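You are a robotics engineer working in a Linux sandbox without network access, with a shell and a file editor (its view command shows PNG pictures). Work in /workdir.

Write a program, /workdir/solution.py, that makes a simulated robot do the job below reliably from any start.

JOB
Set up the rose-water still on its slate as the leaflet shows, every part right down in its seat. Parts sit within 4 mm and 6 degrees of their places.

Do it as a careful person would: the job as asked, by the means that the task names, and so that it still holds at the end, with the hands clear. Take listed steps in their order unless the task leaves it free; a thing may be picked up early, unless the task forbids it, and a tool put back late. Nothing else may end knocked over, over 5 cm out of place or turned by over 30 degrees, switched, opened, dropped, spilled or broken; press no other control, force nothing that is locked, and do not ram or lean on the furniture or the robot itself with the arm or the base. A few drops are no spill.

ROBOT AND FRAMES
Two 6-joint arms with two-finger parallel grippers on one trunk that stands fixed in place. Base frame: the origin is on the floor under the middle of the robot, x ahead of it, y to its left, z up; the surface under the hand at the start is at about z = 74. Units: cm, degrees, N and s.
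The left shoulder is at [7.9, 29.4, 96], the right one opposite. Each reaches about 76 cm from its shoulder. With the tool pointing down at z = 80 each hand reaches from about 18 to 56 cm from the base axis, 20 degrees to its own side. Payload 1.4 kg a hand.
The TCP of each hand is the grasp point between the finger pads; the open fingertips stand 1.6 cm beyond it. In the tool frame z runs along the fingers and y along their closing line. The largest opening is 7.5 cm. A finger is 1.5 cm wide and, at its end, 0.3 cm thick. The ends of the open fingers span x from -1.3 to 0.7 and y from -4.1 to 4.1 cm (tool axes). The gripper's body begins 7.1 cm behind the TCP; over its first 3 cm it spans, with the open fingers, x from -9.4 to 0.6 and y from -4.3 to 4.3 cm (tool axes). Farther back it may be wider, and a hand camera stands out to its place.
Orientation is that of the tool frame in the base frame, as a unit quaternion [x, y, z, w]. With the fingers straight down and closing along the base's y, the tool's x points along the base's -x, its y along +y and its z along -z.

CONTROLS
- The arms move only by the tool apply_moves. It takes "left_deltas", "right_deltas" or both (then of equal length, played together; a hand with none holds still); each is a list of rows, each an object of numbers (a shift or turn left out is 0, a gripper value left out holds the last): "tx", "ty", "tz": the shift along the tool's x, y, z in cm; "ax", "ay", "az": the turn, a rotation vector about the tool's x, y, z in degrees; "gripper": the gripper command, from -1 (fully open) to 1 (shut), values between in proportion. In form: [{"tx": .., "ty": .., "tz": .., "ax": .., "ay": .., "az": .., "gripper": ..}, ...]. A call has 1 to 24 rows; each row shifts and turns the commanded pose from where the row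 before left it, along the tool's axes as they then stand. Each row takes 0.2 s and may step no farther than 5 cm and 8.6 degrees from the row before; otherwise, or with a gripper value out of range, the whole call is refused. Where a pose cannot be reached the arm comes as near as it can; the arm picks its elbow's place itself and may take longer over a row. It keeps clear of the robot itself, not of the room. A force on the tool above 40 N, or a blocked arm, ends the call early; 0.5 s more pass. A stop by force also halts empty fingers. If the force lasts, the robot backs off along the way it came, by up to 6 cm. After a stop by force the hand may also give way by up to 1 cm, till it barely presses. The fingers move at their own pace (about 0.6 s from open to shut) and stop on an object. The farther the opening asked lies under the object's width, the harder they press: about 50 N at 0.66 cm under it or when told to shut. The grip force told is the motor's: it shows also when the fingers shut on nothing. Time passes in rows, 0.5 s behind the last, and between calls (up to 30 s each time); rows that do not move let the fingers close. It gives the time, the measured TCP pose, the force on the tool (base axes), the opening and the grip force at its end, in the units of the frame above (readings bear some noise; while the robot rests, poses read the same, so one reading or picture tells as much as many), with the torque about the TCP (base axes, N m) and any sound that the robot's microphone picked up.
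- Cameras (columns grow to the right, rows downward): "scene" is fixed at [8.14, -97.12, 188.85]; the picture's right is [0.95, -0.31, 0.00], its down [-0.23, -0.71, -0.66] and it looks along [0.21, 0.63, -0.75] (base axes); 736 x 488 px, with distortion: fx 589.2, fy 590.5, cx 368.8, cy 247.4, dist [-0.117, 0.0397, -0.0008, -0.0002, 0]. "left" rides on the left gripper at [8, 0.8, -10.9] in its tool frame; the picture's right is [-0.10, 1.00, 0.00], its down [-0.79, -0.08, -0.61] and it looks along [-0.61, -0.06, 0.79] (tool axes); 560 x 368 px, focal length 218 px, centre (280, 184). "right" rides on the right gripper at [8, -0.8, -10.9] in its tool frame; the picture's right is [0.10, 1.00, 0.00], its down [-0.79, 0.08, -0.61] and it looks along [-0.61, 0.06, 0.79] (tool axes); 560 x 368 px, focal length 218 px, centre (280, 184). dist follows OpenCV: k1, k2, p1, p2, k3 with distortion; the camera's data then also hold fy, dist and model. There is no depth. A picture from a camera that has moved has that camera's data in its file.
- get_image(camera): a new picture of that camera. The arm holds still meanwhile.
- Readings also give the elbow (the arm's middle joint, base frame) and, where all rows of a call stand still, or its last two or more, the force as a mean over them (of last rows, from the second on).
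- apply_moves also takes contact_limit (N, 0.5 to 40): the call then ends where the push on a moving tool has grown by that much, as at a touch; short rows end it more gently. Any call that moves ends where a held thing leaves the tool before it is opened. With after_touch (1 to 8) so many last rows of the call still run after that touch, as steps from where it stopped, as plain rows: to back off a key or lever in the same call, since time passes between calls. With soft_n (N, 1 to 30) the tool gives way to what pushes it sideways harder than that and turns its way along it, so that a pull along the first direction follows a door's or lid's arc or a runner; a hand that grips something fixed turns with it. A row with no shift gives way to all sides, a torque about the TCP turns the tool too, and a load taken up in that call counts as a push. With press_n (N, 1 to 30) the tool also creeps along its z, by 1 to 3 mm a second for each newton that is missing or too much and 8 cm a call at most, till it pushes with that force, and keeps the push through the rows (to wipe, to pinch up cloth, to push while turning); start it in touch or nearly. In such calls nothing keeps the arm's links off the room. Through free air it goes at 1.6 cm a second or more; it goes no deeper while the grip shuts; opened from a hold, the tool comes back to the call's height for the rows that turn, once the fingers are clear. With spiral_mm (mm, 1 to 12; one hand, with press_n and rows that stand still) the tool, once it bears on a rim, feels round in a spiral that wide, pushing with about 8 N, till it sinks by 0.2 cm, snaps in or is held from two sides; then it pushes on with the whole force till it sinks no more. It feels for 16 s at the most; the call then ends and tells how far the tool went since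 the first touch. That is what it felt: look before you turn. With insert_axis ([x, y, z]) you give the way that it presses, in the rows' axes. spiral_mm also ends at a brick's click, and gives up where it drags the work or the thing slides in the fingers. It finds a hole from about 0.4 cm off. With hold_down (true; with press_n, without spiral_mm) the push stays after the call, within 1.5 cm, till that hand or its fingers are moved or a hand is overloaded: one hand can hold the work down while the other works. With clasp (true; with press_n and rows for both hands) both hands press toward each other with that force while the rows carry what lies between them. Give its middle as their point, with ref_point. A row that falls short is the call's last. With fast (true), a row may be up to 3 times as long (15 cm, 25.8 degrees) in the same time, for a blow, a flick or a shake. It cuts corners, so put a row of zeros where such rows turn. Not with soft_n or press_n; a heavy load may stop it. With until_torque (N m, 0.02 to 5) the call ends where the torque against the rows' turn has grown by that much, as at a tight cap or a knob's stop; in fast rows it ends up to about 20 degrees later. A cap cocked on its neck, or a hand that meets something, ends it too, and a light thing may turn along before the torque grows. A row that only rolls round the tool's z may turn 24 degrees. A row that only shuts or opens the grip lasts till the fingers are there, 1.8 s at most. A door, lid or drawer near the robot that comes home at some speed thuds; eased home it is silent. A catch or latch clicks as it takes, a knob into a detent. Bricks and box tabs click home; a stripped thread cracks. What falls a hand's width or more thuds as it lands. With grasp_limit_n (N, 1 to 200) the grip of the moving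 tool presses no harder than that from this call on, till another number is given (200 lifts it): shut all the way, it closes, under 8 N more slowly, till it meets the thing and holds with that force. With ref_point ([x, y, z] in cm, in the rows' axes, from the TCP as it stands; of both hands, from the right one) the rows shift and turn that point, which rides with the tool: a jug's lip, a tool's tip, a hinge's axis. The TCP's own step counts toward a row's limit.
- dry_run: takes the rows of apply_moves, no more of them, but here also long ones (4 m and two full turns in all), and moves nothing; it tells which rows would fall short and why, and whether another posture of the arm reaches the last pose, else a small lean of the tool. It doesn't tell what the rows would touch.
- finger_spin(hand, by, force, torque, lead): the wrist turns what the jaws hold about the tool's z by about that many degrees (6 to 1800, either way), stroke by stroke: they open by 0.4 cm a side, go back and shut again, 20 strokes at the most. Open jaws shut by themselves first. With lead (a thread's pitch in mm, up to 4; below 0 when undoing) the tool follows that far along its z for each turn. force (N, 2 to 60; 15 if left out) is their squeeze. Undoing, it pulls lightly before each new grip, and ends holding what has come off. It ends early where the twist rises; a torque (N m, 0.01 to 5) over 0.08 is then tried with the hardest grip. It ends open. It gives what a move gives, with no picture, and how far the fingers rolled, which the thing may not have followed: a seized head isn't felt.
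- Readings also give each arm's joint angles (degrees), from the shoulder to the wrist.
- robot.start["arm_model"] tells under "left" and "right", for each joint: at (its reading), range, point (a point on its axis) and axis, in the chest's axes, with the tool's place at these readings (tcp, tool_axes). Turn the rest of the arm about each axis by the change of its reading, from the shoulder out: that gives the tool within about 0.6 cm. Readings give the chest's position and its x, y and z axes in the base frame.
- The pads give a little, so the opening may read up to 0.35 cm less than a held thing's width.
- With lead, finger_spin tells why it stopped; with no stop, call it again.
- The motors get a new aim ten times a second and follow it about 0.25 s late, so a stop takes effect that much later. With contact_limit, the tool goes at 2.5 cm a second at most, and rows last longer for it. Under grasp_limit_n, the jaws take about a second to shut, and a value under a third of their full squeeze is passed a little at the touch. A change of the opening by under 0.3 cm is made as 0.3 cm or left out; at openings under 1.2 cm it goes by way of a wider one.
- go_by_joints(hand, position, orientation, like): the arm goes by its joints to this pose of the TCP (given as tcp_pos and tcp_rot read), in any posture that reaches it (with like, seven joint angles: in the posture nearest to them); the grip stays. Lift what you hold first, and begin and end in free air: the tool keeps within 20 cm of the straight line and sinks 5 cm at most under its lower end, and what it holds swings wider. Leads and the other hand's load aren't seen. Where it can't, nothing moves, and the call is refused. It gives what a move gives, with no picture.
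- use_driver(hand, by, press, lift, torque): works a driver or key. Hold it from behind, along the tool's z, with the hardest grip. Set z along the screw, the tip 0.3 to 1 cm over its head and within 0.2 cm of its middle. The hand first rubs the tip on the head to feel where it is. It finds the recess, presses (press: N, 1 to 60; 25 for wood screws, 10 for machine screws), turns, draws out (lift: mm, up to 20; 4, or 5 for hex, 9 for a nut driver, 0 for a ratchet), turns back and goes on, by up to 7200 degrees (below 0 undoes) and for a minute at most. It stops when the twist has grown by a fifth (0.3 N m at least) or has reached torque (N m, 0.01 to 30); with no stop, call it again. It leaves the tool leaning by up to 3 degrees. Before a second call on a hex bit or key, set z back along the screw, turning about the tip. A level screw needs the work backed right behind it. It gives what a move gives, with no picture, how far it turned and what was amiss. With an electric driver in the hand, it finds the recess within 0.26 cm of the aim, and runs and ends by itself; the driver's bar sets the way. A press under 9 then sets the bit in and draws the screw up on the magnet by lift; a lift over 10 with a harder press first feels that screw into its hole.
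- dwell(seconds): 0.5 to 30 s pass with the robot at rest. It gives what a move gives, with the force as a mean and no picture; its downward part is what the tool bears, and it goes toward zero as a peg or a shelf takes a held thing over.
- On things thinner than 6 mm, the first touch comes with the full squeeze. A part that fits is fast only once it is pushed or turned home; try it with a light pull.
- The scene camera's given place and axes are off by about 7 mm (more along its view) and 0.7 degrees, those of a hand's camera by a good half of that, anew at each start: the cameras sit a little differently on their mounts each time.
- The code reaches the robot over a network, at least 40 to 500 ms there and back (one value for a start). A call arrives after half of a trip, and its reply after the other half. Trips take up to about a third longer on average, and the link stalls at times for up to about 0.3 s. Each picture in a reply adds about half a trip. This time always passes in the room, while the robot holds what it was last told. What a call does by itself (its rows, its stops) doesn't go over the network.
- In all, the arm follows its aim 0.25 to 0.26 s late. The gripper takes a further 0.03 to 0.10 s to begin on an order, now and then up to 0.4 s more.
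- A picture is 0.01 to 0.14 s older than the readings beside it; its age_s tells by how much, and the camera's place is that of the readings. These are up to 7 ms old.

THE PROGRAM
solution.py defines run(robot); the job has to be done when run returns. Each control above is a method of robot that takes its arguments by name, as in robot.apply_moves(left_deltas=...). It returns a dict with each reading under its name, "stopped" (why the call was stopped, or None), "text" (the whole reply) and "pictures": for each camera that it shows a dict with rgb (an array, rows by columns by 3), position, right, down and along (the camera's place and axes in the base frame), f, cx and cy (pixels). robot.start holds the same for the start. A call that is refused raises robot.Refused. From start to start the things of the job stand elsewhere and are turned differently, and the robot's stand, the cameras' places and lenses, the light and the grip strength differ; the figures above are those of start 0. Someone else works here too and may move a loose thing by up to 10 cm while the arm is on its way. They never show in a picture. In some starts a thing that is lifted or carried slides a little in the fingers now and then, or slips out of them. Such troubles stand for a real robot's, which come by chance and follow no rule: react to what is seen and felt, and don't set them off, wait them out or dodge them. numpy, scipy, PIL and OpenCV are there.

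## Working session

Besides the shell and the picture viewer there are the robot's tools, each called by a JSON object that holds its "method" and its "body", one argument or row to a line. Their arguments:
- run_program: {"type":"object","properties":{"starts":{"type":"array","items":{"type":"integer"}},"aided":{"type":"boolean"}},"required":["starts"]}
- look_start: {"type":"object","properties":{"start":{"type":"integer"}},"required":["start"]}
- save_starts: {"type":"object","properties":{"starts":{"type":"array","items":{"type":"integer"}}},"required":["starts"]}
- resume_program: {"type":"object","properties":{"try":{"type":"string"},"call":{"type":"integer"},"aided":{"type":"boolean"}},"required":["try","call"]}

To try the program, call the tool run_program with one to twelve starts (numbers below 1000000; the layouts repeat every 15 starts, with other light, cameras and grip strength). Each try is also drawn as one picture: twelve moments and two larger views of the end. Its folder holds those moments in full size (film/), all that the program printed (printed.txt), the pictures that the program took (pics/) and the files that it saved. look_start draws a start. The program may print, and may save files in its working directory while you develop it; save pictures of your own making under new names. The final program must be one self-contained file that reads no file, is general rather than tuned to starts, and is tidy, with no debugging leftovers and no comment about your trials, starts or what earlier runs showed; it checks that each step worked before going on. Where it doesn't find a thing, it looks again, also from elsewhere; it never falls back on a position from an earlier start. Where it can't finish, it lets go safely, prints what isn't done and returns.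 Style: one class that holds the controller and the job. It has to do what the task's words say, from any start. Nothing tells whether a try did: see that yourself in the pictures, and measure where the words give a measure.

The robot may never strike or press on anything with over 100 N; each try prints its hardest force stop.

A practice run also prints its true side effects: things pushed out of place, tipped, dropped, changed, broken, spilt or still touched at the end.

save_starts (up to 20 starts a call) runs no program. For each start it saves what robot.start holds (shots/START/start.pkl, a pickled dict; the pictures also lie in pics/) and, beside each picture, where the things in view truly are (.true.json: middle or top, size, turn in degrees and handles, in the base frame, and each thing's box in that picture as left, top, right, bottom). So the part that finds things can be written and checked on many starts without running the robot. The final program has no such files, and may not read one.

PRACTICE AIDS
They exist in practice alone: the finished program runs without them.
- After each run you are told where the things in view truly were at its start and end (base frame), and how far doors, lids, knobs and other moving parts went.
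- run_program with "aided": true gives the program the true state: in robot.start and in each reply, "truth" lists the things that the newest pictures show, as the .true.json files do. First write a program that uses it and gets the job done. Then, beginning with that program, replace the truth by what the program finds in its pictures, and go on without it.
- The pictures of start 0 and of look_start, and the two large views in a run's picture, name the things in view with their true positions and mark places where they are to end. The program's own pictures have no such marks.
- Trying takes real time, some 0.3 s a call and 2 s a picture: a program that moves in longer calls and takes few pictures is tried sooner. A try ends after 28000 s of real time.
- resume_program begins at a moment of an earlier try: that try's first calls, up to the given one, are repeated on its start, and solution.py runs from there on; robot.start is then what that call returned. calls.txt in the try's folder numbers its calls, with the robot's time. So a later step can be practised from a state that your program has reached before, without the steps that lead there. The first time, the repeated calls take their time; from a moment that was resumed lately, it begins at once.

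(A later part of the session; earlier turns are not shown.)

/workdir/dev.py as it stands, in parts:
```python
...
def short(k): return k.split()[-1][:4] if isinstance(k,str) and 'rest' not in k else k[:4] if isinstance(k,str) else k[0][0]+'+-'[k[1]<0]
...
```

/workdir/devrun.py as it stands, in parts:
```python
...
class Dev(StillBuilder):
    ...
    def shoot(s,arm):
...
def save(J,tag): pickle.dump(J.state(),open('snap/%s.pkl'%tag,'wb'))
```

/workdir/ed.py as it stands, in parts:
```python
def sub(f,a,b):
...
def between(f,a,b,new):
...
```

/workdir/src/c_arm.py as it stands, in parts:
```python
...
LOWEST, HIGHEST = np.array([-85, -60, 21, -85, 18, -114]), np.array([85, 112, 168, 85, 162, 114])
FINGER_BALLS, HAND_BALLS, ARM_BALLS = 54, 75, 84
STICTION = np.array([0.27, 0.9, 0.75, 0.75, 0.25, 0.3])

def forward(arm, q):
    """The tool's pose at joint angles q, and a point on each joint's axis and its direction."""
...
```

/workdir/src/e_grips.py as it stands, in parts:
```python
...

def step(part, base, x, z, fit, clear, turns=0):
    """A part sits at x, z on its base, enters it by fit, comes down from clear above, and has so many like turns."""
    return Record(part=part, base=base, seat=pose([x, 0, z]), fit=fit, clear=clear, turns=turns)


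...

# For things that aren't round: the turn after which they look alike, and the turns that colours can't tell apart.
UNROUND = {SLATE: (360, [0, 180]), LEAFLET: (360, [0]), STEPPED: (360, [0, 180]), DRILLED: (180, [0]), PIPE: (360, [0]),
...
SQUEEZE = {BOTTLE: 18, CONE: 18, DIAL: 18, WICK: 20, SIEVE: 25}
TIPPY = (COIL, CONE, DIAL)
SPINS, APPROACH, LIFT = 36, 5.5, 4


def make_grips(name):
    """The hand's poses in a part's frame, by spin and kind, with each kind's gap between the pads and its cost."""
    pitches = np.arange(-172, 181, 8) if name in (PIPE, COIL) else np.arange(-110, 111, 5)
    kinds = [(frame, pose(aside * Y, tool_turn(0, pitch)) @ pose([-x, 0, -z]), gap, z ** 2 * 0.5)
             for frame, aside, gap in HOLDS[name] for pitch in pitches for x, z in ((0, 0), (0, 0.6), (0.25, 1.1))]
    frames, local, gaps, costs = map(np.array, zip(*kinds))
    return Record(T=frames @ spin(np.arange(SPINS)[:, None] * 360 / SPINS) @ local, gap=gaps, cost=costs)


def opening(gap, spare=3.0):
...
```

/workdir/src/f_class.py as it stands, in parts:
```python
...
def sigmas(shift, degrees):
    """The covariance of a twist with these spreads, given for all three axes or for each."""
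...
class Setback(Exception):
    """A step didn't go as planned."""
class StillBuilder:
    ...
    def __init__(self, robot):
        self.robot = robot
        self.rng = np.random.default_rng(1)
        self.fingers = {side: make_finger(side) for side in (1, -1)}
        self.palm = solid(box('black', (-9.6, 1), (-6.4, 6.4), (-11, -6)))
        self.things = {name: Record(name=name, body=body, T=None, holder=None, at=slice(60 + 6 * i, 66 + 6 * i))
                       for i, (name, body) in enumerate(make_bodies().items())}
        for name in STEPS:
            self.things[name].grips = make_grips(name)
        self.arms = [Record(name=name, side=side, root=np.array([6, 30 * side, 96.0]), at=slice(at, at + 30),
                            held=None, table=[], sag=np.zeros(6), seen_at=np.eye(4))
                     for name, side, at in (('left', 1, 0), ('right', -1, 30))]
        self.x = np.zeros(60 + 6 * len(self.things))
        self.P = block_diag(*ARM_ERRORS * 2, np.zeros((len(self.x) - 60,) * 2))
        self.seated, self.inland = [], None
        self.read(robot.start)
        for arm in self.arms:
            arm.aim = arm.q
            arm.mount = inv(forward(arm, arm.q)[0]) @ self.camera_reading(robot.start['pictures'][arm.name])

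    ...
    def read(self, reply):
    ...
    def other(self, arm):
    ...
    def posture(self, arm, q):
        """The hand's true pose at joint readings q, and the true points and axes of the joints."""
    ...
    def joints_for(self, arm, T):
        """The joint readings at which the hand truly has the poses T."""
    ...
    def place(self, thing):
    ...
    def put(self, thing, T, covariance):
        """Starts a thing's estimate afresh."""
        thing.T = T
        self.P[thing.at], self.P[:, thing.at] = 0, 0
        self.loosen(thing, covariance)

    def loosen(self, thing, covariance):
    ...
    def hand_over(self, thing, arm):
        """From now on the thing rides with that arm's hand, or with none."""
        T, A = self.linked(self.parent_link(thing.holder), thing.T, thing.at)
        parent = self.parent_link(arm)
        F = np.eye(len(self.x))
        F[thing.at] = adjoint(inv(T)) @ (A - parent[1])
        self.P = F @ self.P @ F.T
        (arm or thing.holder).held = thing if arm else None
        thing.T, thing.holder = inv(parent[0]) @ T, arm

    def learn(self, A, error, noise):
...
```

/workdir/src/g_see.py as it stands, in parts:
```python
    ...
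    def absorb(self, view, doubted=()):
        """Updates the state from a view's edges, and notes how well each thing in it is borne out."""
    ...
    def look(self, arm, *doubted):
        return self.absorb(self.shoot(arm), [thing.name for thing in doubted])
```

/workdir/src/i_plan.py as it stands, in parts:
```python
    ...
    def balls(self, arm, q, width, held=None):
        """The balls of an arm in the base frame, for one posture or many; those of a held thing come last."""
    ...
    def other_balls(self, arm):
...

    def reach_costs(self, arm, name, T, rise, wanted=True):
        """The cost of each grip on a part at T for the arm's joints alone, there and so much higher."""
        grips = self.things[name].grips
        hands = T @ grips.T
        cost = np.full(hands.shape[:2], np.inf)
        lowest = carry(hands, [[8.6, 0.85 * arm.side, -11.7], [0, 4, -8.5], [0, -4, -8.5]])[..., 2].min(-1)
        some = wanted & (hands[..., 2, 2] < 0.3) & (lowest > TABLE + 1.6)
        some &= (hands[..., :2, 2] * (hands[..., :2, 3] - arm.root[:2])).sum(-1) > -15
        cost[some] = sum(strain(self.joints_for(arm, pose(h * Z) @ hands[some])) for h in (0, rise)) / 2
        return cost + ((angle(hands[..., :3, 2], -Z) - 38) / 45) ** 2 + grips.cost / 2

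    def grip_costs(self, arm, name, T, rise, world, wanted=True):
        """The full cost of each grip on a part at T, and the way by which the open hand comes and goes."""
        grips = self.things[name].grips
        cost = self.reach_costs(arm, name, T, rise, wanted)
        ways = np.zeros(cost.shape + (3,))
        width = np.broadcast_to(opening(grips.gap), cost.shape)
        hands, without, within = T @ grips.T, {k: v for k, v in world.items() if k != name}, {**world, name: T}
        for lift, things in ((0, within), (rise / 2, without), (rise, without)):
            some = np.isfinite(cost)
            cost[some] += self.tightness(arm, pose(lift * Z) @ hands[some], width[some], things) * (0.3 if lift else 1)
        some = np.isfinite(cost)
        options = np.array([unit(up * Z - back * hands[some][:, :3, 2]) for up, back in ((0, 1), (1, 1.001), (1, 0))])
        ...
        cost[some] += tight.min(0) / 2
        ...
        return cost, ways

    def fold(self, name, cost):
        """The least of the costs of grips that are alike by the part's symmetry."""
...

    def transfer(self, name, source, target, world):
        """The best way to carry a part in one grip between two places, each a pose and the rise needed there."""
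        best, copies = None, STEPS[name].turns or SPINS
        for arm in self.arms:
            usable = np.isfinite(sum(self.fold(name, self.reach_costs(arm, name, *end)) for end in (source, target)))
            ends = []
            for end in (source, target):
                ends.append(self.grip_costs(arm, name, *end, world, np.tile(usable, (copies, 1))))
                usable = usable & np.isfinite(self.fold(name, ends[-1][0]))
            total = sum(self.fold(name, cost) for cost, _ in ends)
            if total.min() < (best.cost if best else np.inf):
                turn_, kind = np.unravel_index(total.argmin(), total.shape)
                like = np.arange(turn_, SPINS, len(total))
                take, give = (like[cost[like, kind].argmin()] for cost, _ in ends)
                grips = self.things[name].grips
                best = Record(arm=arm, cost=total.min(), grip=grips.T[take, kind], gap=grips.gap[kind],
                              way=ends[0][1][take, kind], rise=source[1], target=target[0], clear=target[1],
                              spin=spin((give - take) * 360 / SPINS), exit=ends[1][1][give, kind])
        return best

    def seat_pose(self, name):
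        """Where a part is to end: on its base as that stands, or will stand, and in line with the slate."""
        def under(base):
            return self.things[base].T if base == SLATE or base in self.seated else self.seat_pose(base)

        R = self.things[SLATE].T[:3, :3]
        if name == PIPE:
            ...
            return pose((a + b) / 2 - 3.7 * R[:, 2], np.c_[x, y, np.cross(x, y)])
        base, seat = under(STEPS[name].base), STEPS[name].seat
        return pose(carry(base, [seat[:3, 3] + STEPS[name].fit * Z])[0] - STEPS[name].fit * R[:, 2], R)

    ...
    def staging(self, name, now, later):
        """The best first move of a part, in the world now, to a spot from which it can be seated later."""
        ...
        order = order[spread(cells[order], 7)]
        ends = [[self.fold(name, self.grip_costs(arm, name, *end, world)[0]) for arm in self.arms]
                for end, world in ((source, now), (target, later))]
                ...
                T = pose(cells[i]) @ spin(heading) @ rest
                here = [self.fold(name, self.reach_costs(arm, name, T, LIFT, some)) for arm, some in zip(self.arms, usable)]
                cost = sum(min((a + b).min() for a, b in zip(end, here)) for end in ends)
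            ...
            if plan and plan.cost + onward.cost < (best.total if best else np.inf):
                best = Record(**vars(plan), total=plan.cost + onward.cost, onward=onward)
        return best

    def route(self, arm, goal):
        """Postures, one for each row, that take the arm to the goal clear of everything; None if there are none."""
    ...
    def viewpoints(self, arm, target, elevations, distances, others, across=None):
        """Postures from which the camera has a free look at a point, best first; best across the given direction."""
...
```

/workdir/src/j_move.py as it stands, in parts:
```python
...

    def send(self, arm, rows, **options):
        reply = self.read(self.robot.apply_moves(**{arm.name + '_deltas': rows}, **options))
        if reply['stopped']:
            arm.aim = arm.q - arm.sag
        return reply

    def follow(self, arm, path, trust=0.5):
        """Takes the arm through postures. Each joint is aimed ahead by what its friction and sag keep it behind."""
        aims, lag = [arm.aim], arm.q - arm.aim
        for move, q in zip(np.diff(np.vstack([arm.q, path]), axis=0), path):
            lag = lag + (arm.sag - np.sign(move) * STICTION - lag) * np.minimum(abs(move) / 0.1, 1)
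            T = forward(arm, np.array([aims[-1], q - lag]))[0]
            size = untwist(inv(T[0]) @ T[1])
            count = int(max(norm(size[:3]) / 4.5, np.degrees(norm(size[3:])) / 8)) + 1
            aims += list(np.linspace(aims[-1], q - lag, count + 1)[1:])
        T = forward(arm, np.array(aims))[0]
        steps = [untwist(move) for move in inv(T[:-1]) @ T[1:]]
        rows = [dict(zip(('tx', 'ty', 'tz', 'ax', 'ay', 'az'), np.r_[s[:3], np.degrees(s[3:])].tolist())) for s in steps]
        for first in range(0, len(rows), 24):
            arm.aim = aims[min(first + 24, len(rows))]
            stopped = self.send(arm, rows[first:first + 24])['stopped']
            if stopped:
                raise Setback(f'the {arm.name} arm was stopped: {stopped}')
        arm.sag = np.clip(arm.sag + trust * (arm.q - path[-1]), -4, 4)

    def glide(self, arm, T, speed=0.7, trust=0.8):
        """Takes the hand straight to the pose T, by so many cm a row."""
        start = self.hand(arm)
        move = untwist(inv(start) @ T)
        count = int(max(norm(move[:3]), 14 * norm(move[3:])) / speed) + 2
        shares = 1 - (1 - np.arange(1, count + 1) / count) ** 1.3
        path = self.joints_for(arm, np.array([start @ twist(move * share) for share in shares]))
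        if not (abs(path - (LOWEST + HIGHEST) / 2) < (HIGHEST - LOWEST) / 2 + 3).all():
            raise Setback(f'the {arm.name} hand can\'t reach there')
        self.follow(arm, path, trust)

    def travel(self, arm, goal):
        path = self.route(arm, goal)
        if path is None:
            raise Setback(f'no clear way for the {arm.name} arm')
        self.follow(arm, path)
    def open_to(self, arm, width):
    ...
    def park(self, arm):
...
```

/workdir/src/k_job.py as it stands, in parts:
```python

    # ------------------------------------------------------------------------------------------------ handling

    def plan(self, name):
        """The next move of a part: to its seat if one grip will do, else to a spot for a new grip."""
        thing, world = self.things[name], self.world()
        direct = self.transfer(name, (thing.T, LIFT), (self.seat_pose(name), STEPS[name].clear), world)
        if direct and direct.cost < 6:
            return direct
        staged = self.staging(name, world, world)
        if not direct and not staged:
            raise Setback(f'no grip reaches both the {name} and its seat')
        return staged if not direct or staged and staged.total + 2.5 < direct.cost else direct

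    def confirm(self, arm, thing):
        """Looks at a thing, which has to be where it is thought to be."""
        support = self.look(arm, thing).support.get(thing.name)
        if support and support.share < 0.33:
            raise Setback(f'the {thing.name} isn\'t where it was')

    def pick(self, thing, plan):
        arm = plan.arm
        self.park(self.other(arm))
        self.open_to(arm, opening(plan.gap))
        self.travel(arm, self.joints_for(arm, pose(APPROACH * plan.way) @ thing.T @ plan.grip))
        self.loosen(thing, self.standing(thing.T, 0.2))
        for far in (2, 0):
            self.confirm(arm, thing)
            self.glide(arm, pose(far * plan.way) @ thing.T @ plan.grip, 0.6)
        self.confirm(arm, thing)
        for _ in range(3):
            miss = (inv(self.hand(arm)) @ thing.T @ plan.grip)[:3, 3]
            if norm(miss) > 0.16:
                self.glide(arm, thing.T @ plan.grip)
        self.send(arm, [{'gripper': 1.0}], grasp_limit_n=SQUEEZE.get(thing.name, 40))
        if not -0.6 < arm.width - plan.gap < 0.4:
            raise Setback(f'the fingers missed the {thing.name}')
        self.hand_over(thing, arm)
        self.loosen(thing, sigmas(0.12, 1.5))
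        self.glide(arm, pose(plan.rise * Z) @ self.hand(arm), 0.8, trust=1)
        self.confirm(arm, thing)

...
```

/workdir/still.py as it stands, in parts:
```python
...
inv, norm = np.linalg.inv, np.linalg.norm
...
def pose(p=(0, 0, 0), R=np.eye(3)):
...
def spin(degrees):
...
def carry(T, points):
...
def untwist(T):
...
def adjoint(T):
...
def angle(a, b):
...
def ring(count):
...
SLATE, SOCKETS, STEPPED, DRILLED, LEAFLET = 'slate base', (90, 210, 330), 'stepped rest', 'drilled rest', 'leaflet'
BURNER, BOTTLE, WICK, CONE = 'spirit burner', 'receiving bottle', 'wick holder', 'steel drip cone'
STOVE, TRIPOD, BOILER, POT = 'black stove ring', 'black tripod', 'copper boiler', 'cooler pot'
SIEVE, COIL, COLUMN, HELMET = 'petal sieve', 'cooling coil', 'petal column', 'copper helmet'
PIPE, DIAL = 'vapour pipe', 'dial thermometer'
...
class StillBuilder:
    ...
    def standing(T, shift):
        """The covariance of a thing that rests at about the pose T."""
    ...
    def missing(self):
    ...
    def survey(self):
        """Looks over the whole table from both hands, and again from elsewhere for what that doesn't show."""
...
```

View /workdir/v/a.png

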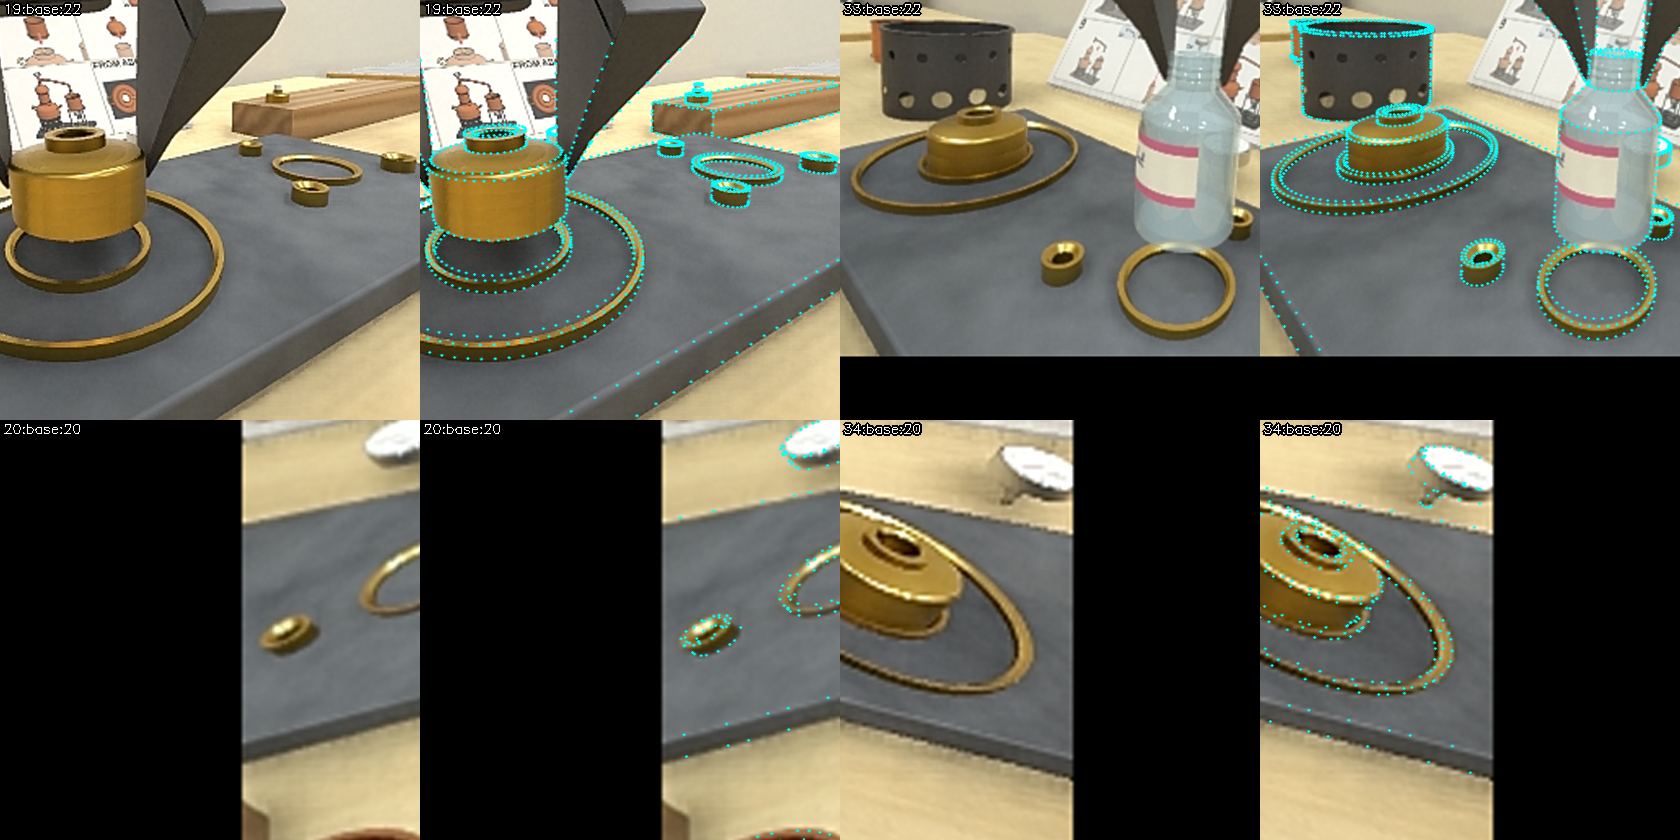

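```bash
cd /workdir && python3 - <<'E'
from ed import *
sub('c_arm.py',"STICTION = np.array([0.27, 0.9, 0.75, 0.75, 0.25, 0.3])","DRAG, DRAG_SPREAD = np.array([[0.25, 0.9, 0.5, 0.5, 0.3, 0.35], [0.08, 0.2, 0.3, 0.3, 0.1, 0.1]])")
sub('f_class.py',"held=None, table=[], sag=np.zeros(6), seen_at=np.eye(4))","""held=None, table=[], seen_at=np.eye(4), lag=np.c_[np.zeros(6), DRAG],
                            lag_doubt=np.array([np.diag([1, s ** 2]) for s in DRAG_SPREAD]))""")
sub('f_class.py',"T=None, holder=None, at=","T=None, holder=None, misses=0, at=")
sub('f_class.py',"        thing.T = T\n        self.P[thing.at], self.P","        thing.T, thing.misses = T, 0\n        self.P[thing.at], self.P")
sub('f_class.py',"        thing.T, thing.holder = inv(parent[0]) @ T, arm\n","        (arm or thing.holder).lag_doubt[:, 0, 0] += 0.5\n        thing.T, thing.holder = inv(parent[0]) @ T, arm\n")
between('j_move.py',"    def send(","    def glide(",'''    def send(self, arm, rows, **options):
        key = arm.name + '_deltas'
        try:
            stopped = self.read(self.robot.apply_moves(**{key: rows}, **options))['stopped']
        except self.robot.Refused as refusal:
            stopped = refusal
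        if stopped:
            self.read(self.robot.dwell(seconds=1))
            arm.aim = arm.q - arm.lag[:, 0]
            arm.lag_doubt[:, 0, 0] += 1
            raise Setback(f'the {arm.name} arm was stopped: {stopped}')

    def drive(self, arm, aims):
        """Leads the arm's aim through postures, one for each row."""
        chain = [arm.aim]
        for aim in aims:
            size = untwist(inv(forward(arm, chain[-1])[0]) @ forward(arm, aim)[0])
            count = int(max(norm(size[:3]) / 4.5, np.degrees(norm(size[3:])) / 7.5)) + 1
            chain += list(np.linspace(chain[-1], aim, count + 1)[1:])
        T = forward(arm, np.array(chain))[0]
        steps = [untwist(move) for move in inv(T[:-1]) @ T[1:]]
        rows = [dict(zip(('tx', 'ty', 'tz', 'ax', 'ay', 'az'), np.r_[s[:3], np.degrees(s[3:])].tolist())) for s in steps]
        for first in range(0, len(rows), 24):
            self.send(arm, rows[first:first + 24])
        arm.aim = chain[-1]

    def follow(self, arm, path, free=True):
        """Takes the arm through postures, each joint aimed ahead by its sag and drag, which free moves teach."""
        aims, lag, slid, start = [], arm.q - arm.aim, np.zeros(6), arm.q
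        for move, q in zip(np.diff(np.vstack([start, path]), axis=0), path):
            slid = np.where(slid * move < 0, move, slid + move)
            lag = lag + (arm.lag[:, 0] - np.sign(move) * arm.lag[:, 1] - lag) * np.minimum(abs(move) / 0.1, 1)
            aims.append(q - lag)
        self.drive(arm, aims)
        arm.lag_doubt[:, 0, 0] += 0.002 + (0.012 * abs(path[-1] - start).max()) ** 2
        arm.lag_doubt[:, 1, 1] += 0.0003
        for j in np.flatnonzero(free & (abs(slid) > 0.5)):
            slope, doubt = np.array([1, -np.sign(slid[j])]), arm.lag_doubt[j]
            gain = doubt @ slope / (slope @ doubt @ slope + 0.02)
            arm.lag[j] = np.clip(arm.lag[j] + gain * (arm.q[j] - aims[-1][j] - slope @ arm.lag[j]), [-5, 0.05], [5, 1.6])
            doubt -= np.outer(gain, slope @ doubt)

    def sway(self, arm, aim, joints):
        """Gives the arm an aim, with a run-up for these joints, so that friction always leaves them alike."""
        back = aim - joints * (2 * arm.lag[:, 1] + [0.5, 0.6, 0.9, 0, 0, 0])
        self.drive(arm, np.vstack([back, np.linspace(back, aim, 5)]))

    def levers(self, arm, point):
        """How far a point that rides with the hand moves for a degree of each of the three large joints."""
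        _, points, axes = self.posture(arm, arm.q)
        return np.radians(np.cross(axes[:3], point - points[:3])).T

    def poise(self, arm, point, goal, height):
        """Brings a point of the hand so high over a goal that the shoulder alone will lower it onto the goal."""
        for _ in range(7):
            here = carry(self.hand(arm), [point])[0]
            J = self.levers(arm, here)
            turns = np.linalg.solve(J, goal + J[:, 1] * height / J[2, 1] - here)
            misses = abs(turns) * [norm(J[:, 0]), abs(J[2, 1]), norm(J[:, 2] - J[:, 1] * J[2, 2] / J[2, 1])]
            joints = np.r_[misses > [0.04, 0.13, 0.05], np.zeros(3)]
            if not joints.any():
                break
            self.sway(arm, arm.aim + joints * np.r_[turns, 0, 0, 0], joints)

    def dip(self, arm, point, depth):
        """Lowers a point of the hand by the shoulder alone, while friction holds the other joints still."""
        lever = -self.levers(arm, carry(self.hand(arm), [point])[0])[2, 1]
        self.follow(arm, arm.q + np.linspace(0, depth / lever, int(depth / 0.22) + 2)[1:, None] * SHOULDER, free=False)

''')
sub('c_arm.py',"FINGER_BALLS, HAND_BALLS","SHOULDER = np.eye(6)[1]\nFINGER_BALLS, HAND_BALLS")
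sub('j_move.py',"speed=0.7, trust=0.8","speed=0.7, free=True")
sub('j_move.py',"self.follow(arm, path, trust)","self.follow(arm, path, free)")
between('e_grips.py',"def step(","# For things that aren't round",'''def step(part, base, x, z, clear, *mouths, turns=0):
    """A part sits at x, z on its base, comes down from clear above that, and enters a mouth at each further height.

    A part that isn't free to face any way has so many turns that are alike.
    """
    return Record(part=part, base=base, seat=pose([x, 0, z]), clear=clear, mouths=mouths, turns=turns)


STEPS = {s.part: s for s in (
    step(BURNER, SLATE, -7.5, 1.8, 3, 0.5), step(BOTTLE, SLATE, 8.5, 1.8, 3.5, 0.5),
    step(WICK, BURNER, 0, 2.2, 3.5, 1.0), step(CONE, BOTTLE, 0, 4.8, 4.3, 1.8),
    step(STOVE, SLATE, -7.5, 1.8, 7.5, 0.5), step(TRIPOD, SLATE, 8.5, 1.8, 11, 0.8, turns=3),
    step(BOILER, STOVE, 0, 7.2, 3.3, 0.8, turns=2), step(POT, TRIPOD, 0, 11.3, 3, 0.5),
    step(SIEVE, BOILER, 0, 7.0, 4.3, 1.8), step(COIL, POT, 0, -1.6, 11.5, 5.9, 2.6),
    step(COLUMN, BOILER, 0, 8.0, 4, 0.8), step(HELMET, COLUMN, 0, 5.0, 3.3, 0.8),
    step(PIPE, HELMET, 8, 0.6, 3.5, 1.2, turns=1), step(DIAL, PIPE, -8, 8.0, 4.2, 2.1))}
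PECKS = np.vstack([np.zeros((2, 3)), 0.13 * ring(5)[[0, 2, 4, 1, 3]], 0.25 * ring(7)[[0, 3, 6, 2, 5, 1, 4]]])

''')
# planner: grips passed in
sub('i_plan.py','''    def reach_costs(self, arm, name, T, rise, wanted=True):
        """The cost of each grip on a part at T for the arm's joints alone, there and so much higher."""
        grips = self.things[name].grips
''','''    def reach_costs(self, arm, grips, T, rise, wanted=True):
        """The cost of each grip on a part at T for the arm's joints alone, there and so much higher."""
''')
sub('i_plan.py','''    def grip_costs(self, arm, name, T, rise, world, wanted=True):
        """The full cost of each grip on a part at T, and the way by which the open hand comes and goes."""
        grips = self.things[name].grips
        cost = self.reach_costs(arm, name, T, rise, wanted)
''','''    def grip_costs(self, arm, grips, T, rise, world, wanted=True):
        """The full cost of each grip on a part at T, and the way by which the open hand comes and goes."""
        name, cost = grips.name, self.reach_costs(arm, grips, T, rise, wanted)
''')
sub('e_grips.py',"return Record(T=frames @ spin(np.arange(SPINS)[:, None] * 360 / SPINS) @ local, gap=gaps, cost=costs)","return Record(name=name, T=frames @ ALL_ROUND @ local, gap=gaps, cost=costs)")
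sub('e_grips.py',"SPINS, APPROACH, LIFT = 36, 5.5, 4\n","SPINS, APPROACH, LIFT, HOVER = 36, 5.5, 4, 0.45\nALL_ROUND = spin(np.arange(SPINS)[:, None] * 360 / SPINS)\n")
between('i_plan.py',"    def transfer(","    def seat_pose(",'''    def transfer(self, name, source, target, world):
        """The best way to carry a part in one grip between two places, each a pose and the rise needed there."""
        best, grips, copies = None, self.things[name].grips, STEPS[name].turns or SPINS
        for arm in self.arms:
            usable = np.isfinite(sum(self.fold(name, self.reach_costs(arm, grips, *end)) for end in (source, target)))
            ends = []
            for end in (source, target):
                ends.append(self.grip_costs(arm, grips, *end, world, np.tile(usable, (copies, 1))))
                usable = usable & np.isfinite(self.fold(name, ends[-1][0]))
            total = sum(self.fold(name, cost) for cost, _ in ends)
            if total.min() < (best.cost if best else np.inf):
                first, kind = np.unravel_index(total.argmin(), total.shape)
                cost, ways = ends[0]
                take = min(range(first, SPINS, len(total)), key=lambda i: cost[i, kind])
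                best = Record(arm=arm, cost=total.min(), grip=grips.T[take, kind], gap=grips.gap[kind],
                              way=ways[take, kind], rise=source[1], target=target, staged=False)
        return best

    def delivery(self, thing, T, rise):
        """How a thing, as it sits in the hand, is best turned at the pose T, and the open hand's way out; or None."""
        spins = ALL_ROUND[::SPINS // (STEPS[thing.name].turns or SPINS)]
        grips = Record(name=thing.name, T=spins @ inv(thing.T), gap=np.array([thing.gap]), cost=0)
        cost, ways = self.grip_costs(thing.holder, grips, T, rise, self.world())
        return Record(spin=spins[cost.argmin(), 0], exit=ways[cost.argmin(), 0]) if np.isfinite(cost.min()) else None

''')
sub('i_plan.py',"""        base, seat = under(STEPS[name].base), STEPS[name].seat
        return pose(carry(base, [seat[:3, 3] + STEPS[name].fit * Z])[0] - STEPS[name].fit * R[:, 2], R)""","""        base, seat, mouth = under(STEPS[name].base), STEPS[name].seat, STEPS[name].mouths[-1]
        return pose(carry(base, [seat[:3, 3] + mouth * Z])[0] - mouth * R[:, 2], R)""")
sub('i_plan.py',"self.grip_costs(arm, name, *end, world)[0]) for arm","self.grip_costs(arm, thing.grips, *end, world)[0]) for arm")
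sub('i_plan.py',"self.reach_costs(arm, name, T, LIFT, some)) for arm, some in zip(self.arms, usable)]","self.reach_costs(arm, thing.grips, T, LIFT, some))\n                        for arm, some in zip(self.arms, usable)]")
sub('i_plan.py',"best = Record(**vars(plan), total=plan.cost + onward.cost, onward=onward)","best, plan.total, plan.staged = plan, plan.cost + onward.cost, True")
sub('g_see.py','''        return self.absorb(self.shoot(arm), [thing.name for thing in doubted])
''','''        """Takes in a new view, and counts for each thing how often in a row it hasn't been where it should be."""
        view = self.absorb(self.shoot(arm), [thing.name for thing in doubted])
        for name, support in view.support.items():
            if name in self.things and support.length > 20 and not 0.25 < support.share < 0.4:
                self.things[name].misses = self.things[name].misses + 1 if support.share < 0.4 else 0
        return view
''')
open('src/k_job.py','w').write('''
    # ------------------------------------------------------------------------------------------------ handling

    def confirm(self, thing, *arms):
        """Looks at a thing, which has to be about where it is thought to be."""
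        seen = [s for s in (self.look(arm, thing).support.get(thing.name) for arm in arms) if s]
        if sum((s.share - 0.33) * s.length for s in seen) < 0:
            raise Setback(f'the {thing.name} isn\\'t where it was')

    def pick(self, thing, plan):
        arm = plan.arm
        self.park(self.other(arm))
        self.open_to(arm, opening(plan.gap))
        self.travel(arm, self.joints_for(arm, pose(APPROACH * plan.way) @ thing.T @ plan.grip))
        self.loosen(thing, self.standing(thing.T, 0.2))
        for far in (2, 0):
            self.confirm(thing, arm)
            self.glide(arm, pose(far * plan.way) @ thing.T @ plan.grip, 0.6)
        self.confirm(thing, arm)
        for _ in range(3):
            if norm((self.hand(arm) - thing.T @ plan.grip)[:3, 3]) > 0.2:
                self.glide(arm, thing.T @ plan.grip)
        self.send(arm, [{'gripper': 1.0}], grasp_limit_n=SQUEEZE.get(thing.name, 45))
        if not -0.6 < arm.width - plan.gap < 0.4:
            raise Setback(f'the fingers missed the {thing.name}')
        self.hand_over(thing, arm)
        thing.gap = plan.gap
        self.glide(arm, pose(plan.rise * Z) @ self.hand(arm), 0.8)
        self.check_hold(thing)

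    def check_hold(self, thing):
        """Measures anew how a thing sits in the fingers."""
        if thing.holder.width < thing.gap - 0.8:
            raise Setback(f'the {thing.name} has slipped out')
        about = adjoint(inv(thing.T))
        self.loosen(thing, about @ sigmas([0.25, 0.08, 0.25], [1.5, 4, 1.5]) @ about.T)
        self.confirm(thing, thing.holder)

    def watch(self, helper, target, hands):
        """Puts the free hand's camera where it sees a place from across the view of the hand that works there."""
        arm = self.other(helper)
        others = np.vstack([self.other_balls(helper), *self.balls(arm, self.joints_for(arm, hands), 7, arm.held)[:, ::2]])
        across = target - (hands[0] @ arm.mount)[:3, 3]
        self.open_to(helper, 0.4)
        for q in self.viewpoints(helper, target, [32, 22, 45, 58], [21, 26, 32, 40, 50], others, across)[:6]:
            path = self.route(helper, q)
            if path is not None:
                return self.follow(helper, path)

    def height(self, thing):
        return (self.place(thing) - self.seat_pose(thing.name))[2, 3]

    def insert(self, thing):
        """Takes a held part over its seat, feels it into each mouth and lets it down."""
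        arm, step = thing.holder, STEPS[thing.name]
        helper, way = self.other(arm), self.delivery(thing, self.seat_pose(thing.name), step.clear)
        if not way:
            raise Setback(f'the {thing.name} can\\'t be seated as it is held')

        def hand(height):
            return pose(height * Z) @ self.seat_pose(thing.name) @ way.spin @ inv(thing.T)

        def behold():
            self.loosen(thing, sigmas(0.03, 0.4))
            self.confirm(thing, arm, helper)

        self.watch(helper, self.seat_pose(thing.name)[:3, 3] + step.mouths[0] * Z, np.array([hand(0), hand(step.clear)]))
        self.travel(arm, self.joints_for(arm, hand(step.clear)))
        self.check_hold(thing)
        self.confirm(thing, helper)
        for mouth in step.mouths:
            self.glide(arm, hand(mouth + 1.7), 0.5)
            if mouth == step.mouths[0]:
                behold()
            self.glide(arm, hand(mouth + 0.7), 0.35)
            behold()
            for peck in PECKS:
                self.poise(arm, thing.T[:3, 3], self.seat_pose(thing.name)[:3, 3] + mouth * Z + peck, HOVER)
                poised = arm.aim
                self.dip(arm, thing.T[:3, 3], self.height(thing) - mouth + 0.85)
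                self.loosen(thing, sigmas([0.01, 0.01, 0.1], 0.5))
                behold()
                if self.height(thing) < mouth - 0.28:
                    break
                self.sway(arm, poised, SHOULDER)
            else:
                raise Setback(f'the {thing.name} won\\'t go into its seat')
        if self.height(thing) > 0.15:
            self.glide(arm, hand(-0.4), 0.25, free=False)
        self.release(thing, way.exit)
        self.put(thing, self.seat_pose(thing.name) @ way.spin, sigmas([0.15, 0.15, 0.3], 2.5))
        self.confirm(thing, arm, helper)

    def release(self, thing, way):
        arm = thing.holder
        self.hand_over(thing, None)
        self.drive(arm, [arm.q - np.clip(arm.q - arm.aim, arm.lag @ [1, -1], arm.lag @ [1, 1])])
        hand = self.hand(arm)
        self.open_to(arm, opening(thing.gap))
        self.glide(arm, pose(APPROACH * way) @ hand, 0.7)

    def set_down(self, thing, T):
        """Lays a held part on the table at the pose T."""
        arm, way = thing.holder, self.delivery(thing, T, LIFT)
        if not way:
            raise Setback(f'the {thing.name} can\\'t be laid down as it is held')
        self.travel(arm, self.joints_for(arm, pose(LIFT * Z) @ T @ way.spin @ inv(thing.T)))
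        self.check_hold(thing)
        for height, speed in ((1, 0.6), (-0.25, 0.25)):
            self.glide(arm, pose(height * Z) @ T @ way.spin @ inv(thing.T), speed, free=height > 0)
        self.release(thing, way.exit)
        self.put(thing, pose((T - thing.T)[2, 3] * Z) @ thing.T, self.standing(T, 0.4))
        self.confirm(thing, arm)

    # ------------------------------------------------------------------------------------------------ the steps

    def plan(self, name):
        """The next move of a part: to its seat if one grip will do, else to a spot for a new grip."""
        thing, world = self.things[name], self.world()
        direct = self.transfer(name, (thing.T, LIFT), (self.seat_pose(name), STEPS[name].clear), world)
        if direct and direct.cost < 6:
            return direct
        staged = self.staging(name, world, world)
        if not direct and not staged:
            raise Setback(f'no grip reaches both the {name} and its seat')
        return staged if not direct or staged and staged.total + 2.5 < direct.cost else direct

''')
E
cat > devjob.py <<'E'
"dev: verbose job wrapper"
from devrun import *
class D(Dev):
    cur=None; verbose=1
    def say(s,*a):
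        print(*a,file=s.log,flush=True)
    def __init__(s,robot):
        s.log=open('log.txt','w'); super().__init__(robot)
    def off(s):
        th=s.cur
        if th is None or th.T is None: return ''
        T=s.place(th); G=s.seat_pose(th.name); d=T[:3,3]-G[:3,3]
        return 'off %s tilt %.1f'%(d,angle(T[:3,2],Z)) if norm(d)<14 else ''
    def glide(s,arm,T,*a,**k):
        super().glide(arm,T,*a,**k); H=s.hand(arm)
        s.say('  glide err',H[:3,3]-T[:3,3],'%.1f'%np.degrees(norm(untwist(inv(T)@H)[3:])),s.off())
    def sway(s,arm,aim,j):
        super().sway(arm,aim,j); s.say('   sway',j[:3].astype(int),s.off())
    def dip(s,arm,*a):
        super().dip(arm,*a); s.say('  dip',s.off(),'F',np.array(s.last[arm.name+'_ft_force']))
    def look(s,arm,*d):
        v=super().look(arm,*d); e=''
        for t in d:
            if t.name in s.truth and t.T is not None: e='true c%s foot %.1f tilt %s'%(s.truth[t.name]['centre'],s.truth[t.name]['foot_top_z'][0],s.truth[t.name]['tilt'])
        bad=[short(k)+':%.2f/%d'%(x.share,x.length) for k,x in v.support.items() if k in s.things and x.share<.33 and x.length>20]
        s.say(' look',v.n,arm.name[0],*['%.2f/%d'%(v.support[t.name].share,v.support[t.name].length) for t in d if t.name in v.support],s.off(),e,*bad); return v
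    def pick(s,th,p):
        s.cur=None; s.say('PICK',th.name,p.arm.name,'cost %.1f pitch %d staged %d t=%d'%(p.cost,angle((th.T@p.grip)[:3,2],-Z),p.staged,s.t)); super().pick(th,p); s.say(' width',p.arm.width,'gap',p.gap)
    def insert(s,th):
        s.cur=th; s.say('INSERT',th.name); super().insert(th); s.say('DONE',th.name,s.off())
E
cat > solution.py <<'E'
import sys; sys.path.insert(0,'/workdir')
from devjob import *
def run(robot):
    J=D(robot); t=time.time(); J.survey(); save(J,'survey'); print('survey %.0f'%(time.time()-t),[t.name for t in J.missing()])
    for n in list(STEPS):
        th=J.things[n]
        try:
            while True:
                p=J.plan(n); J.pick(th,p)
                if not p.staged: break
                J.set_down(th,p.target[0])
            J.insert(th); J.seated.append(n); save(J,short(n)+str(len(J.seated)))
        except Setback as e:
            print('SETBACK',e); return
E
python3 build.py && python3 -c "import devjob"
```

```text
(no output)
```

{"method": "run_program", "body": {
  "starts": [0],
  "aided": true
}}

```text
start 0: the program ran to its end; ended at 779 s after 398 calls; force stops 0; side effects: none; picture: runs/013_start0/film.png
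truly, at the start (base frame, cm): spirit burner middle [34.0, 17.0, 75.6], turned -85.0 degrees; wick holder middle [66.5, -20.5, 77.9], turned -90.0 degrees; black stove ring middle [60.6, 25.6, 78.0], turned 0.0 degrees; copper boiler middle [46.6, 43.3, 78.4], turned -141.0 degrees; petal sieve middle [46.0, 23.6, 75.4], turned 92.0 degrees; petal column middle [63.4, 49.8, 76.9], turned 87.0 degrees; copper helmet middle [35.5, 27.7, 77.4], turned -86.0 degrees; receiving bottle middle [37.2, -37.7, 77.3], turned 175.0 degrees; steel drip cone middle [44.2, -33.0, 75.9], turned 127.0 degrees; black tripod middle [42.7, -49.6, 79.9], turned -137.0 degrees; cooler pot middle [33.3, -14.9, 77.8], turned -178.0 degrees; cooling coil middle [51.9, -24.0, 79.9], turned -92.0 degrees; vapour pipe middle [38.3, 2.2, 79.7], turned -65.0 degrees; dial thermometer middle [65.9, -4.0, 75.5], turned -69.0 degrees; stepped rest middle [38.3, 2.2, 77.4], turned -65.0 degrees; slate base middle [54.8, 0.0, 75.3], turned -90.0 degrees
truly, at the end (base frame, cm): spirit burner middle [54.8, 7.5, 77.4], turned -74.0 degrees; black stove ring middle [54.8, 7.5, 79.8], turned -4.0 degrees; copper boiler middle [54.8, 7.5, 87.2], turned 88.0 degrees; petal sieve middle [54.8, 7.5, 91.2], turned 62.0 degrees; petal column middle [63.4, 49.8, 76.9], turned 87.0 degrees; copper helmet middle [35.5, 27.7, 77.4], turned -86.0 degrees; receiving bottle middle [54.8, -8.5, 79.1], turned -144.0 degrees; steel drip cone middle [54.9, -8.4, 82.5], turned 158.0 degrees; black tripod middle [54.8, -8.6, 81.7], turned -90.0 degrees; cooler pot middle [54.8, -8.5, 90.8], turned -168.0 degrees; cooling coil middle [55.1, -32.1, 77.7], turned -130.0 degrees; vapour pipe middle [38.3, 2.2, 79.7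], turned -65.0 degrees; dial thermometer middle [65.9, -4.0, 75.5], turned -69.0 degrees; drilled rest middle [66.5, -30.2, 75.7], turned -89.0 degrees; slate base middle [54.8, 0.0, 75.3], turned -90.0 degrees; stepped rest middle [38.3, 2.2, 77.4], turned -65.0 degrees
survey 79 []
SETBACK the cooling coil isn't where it was
```

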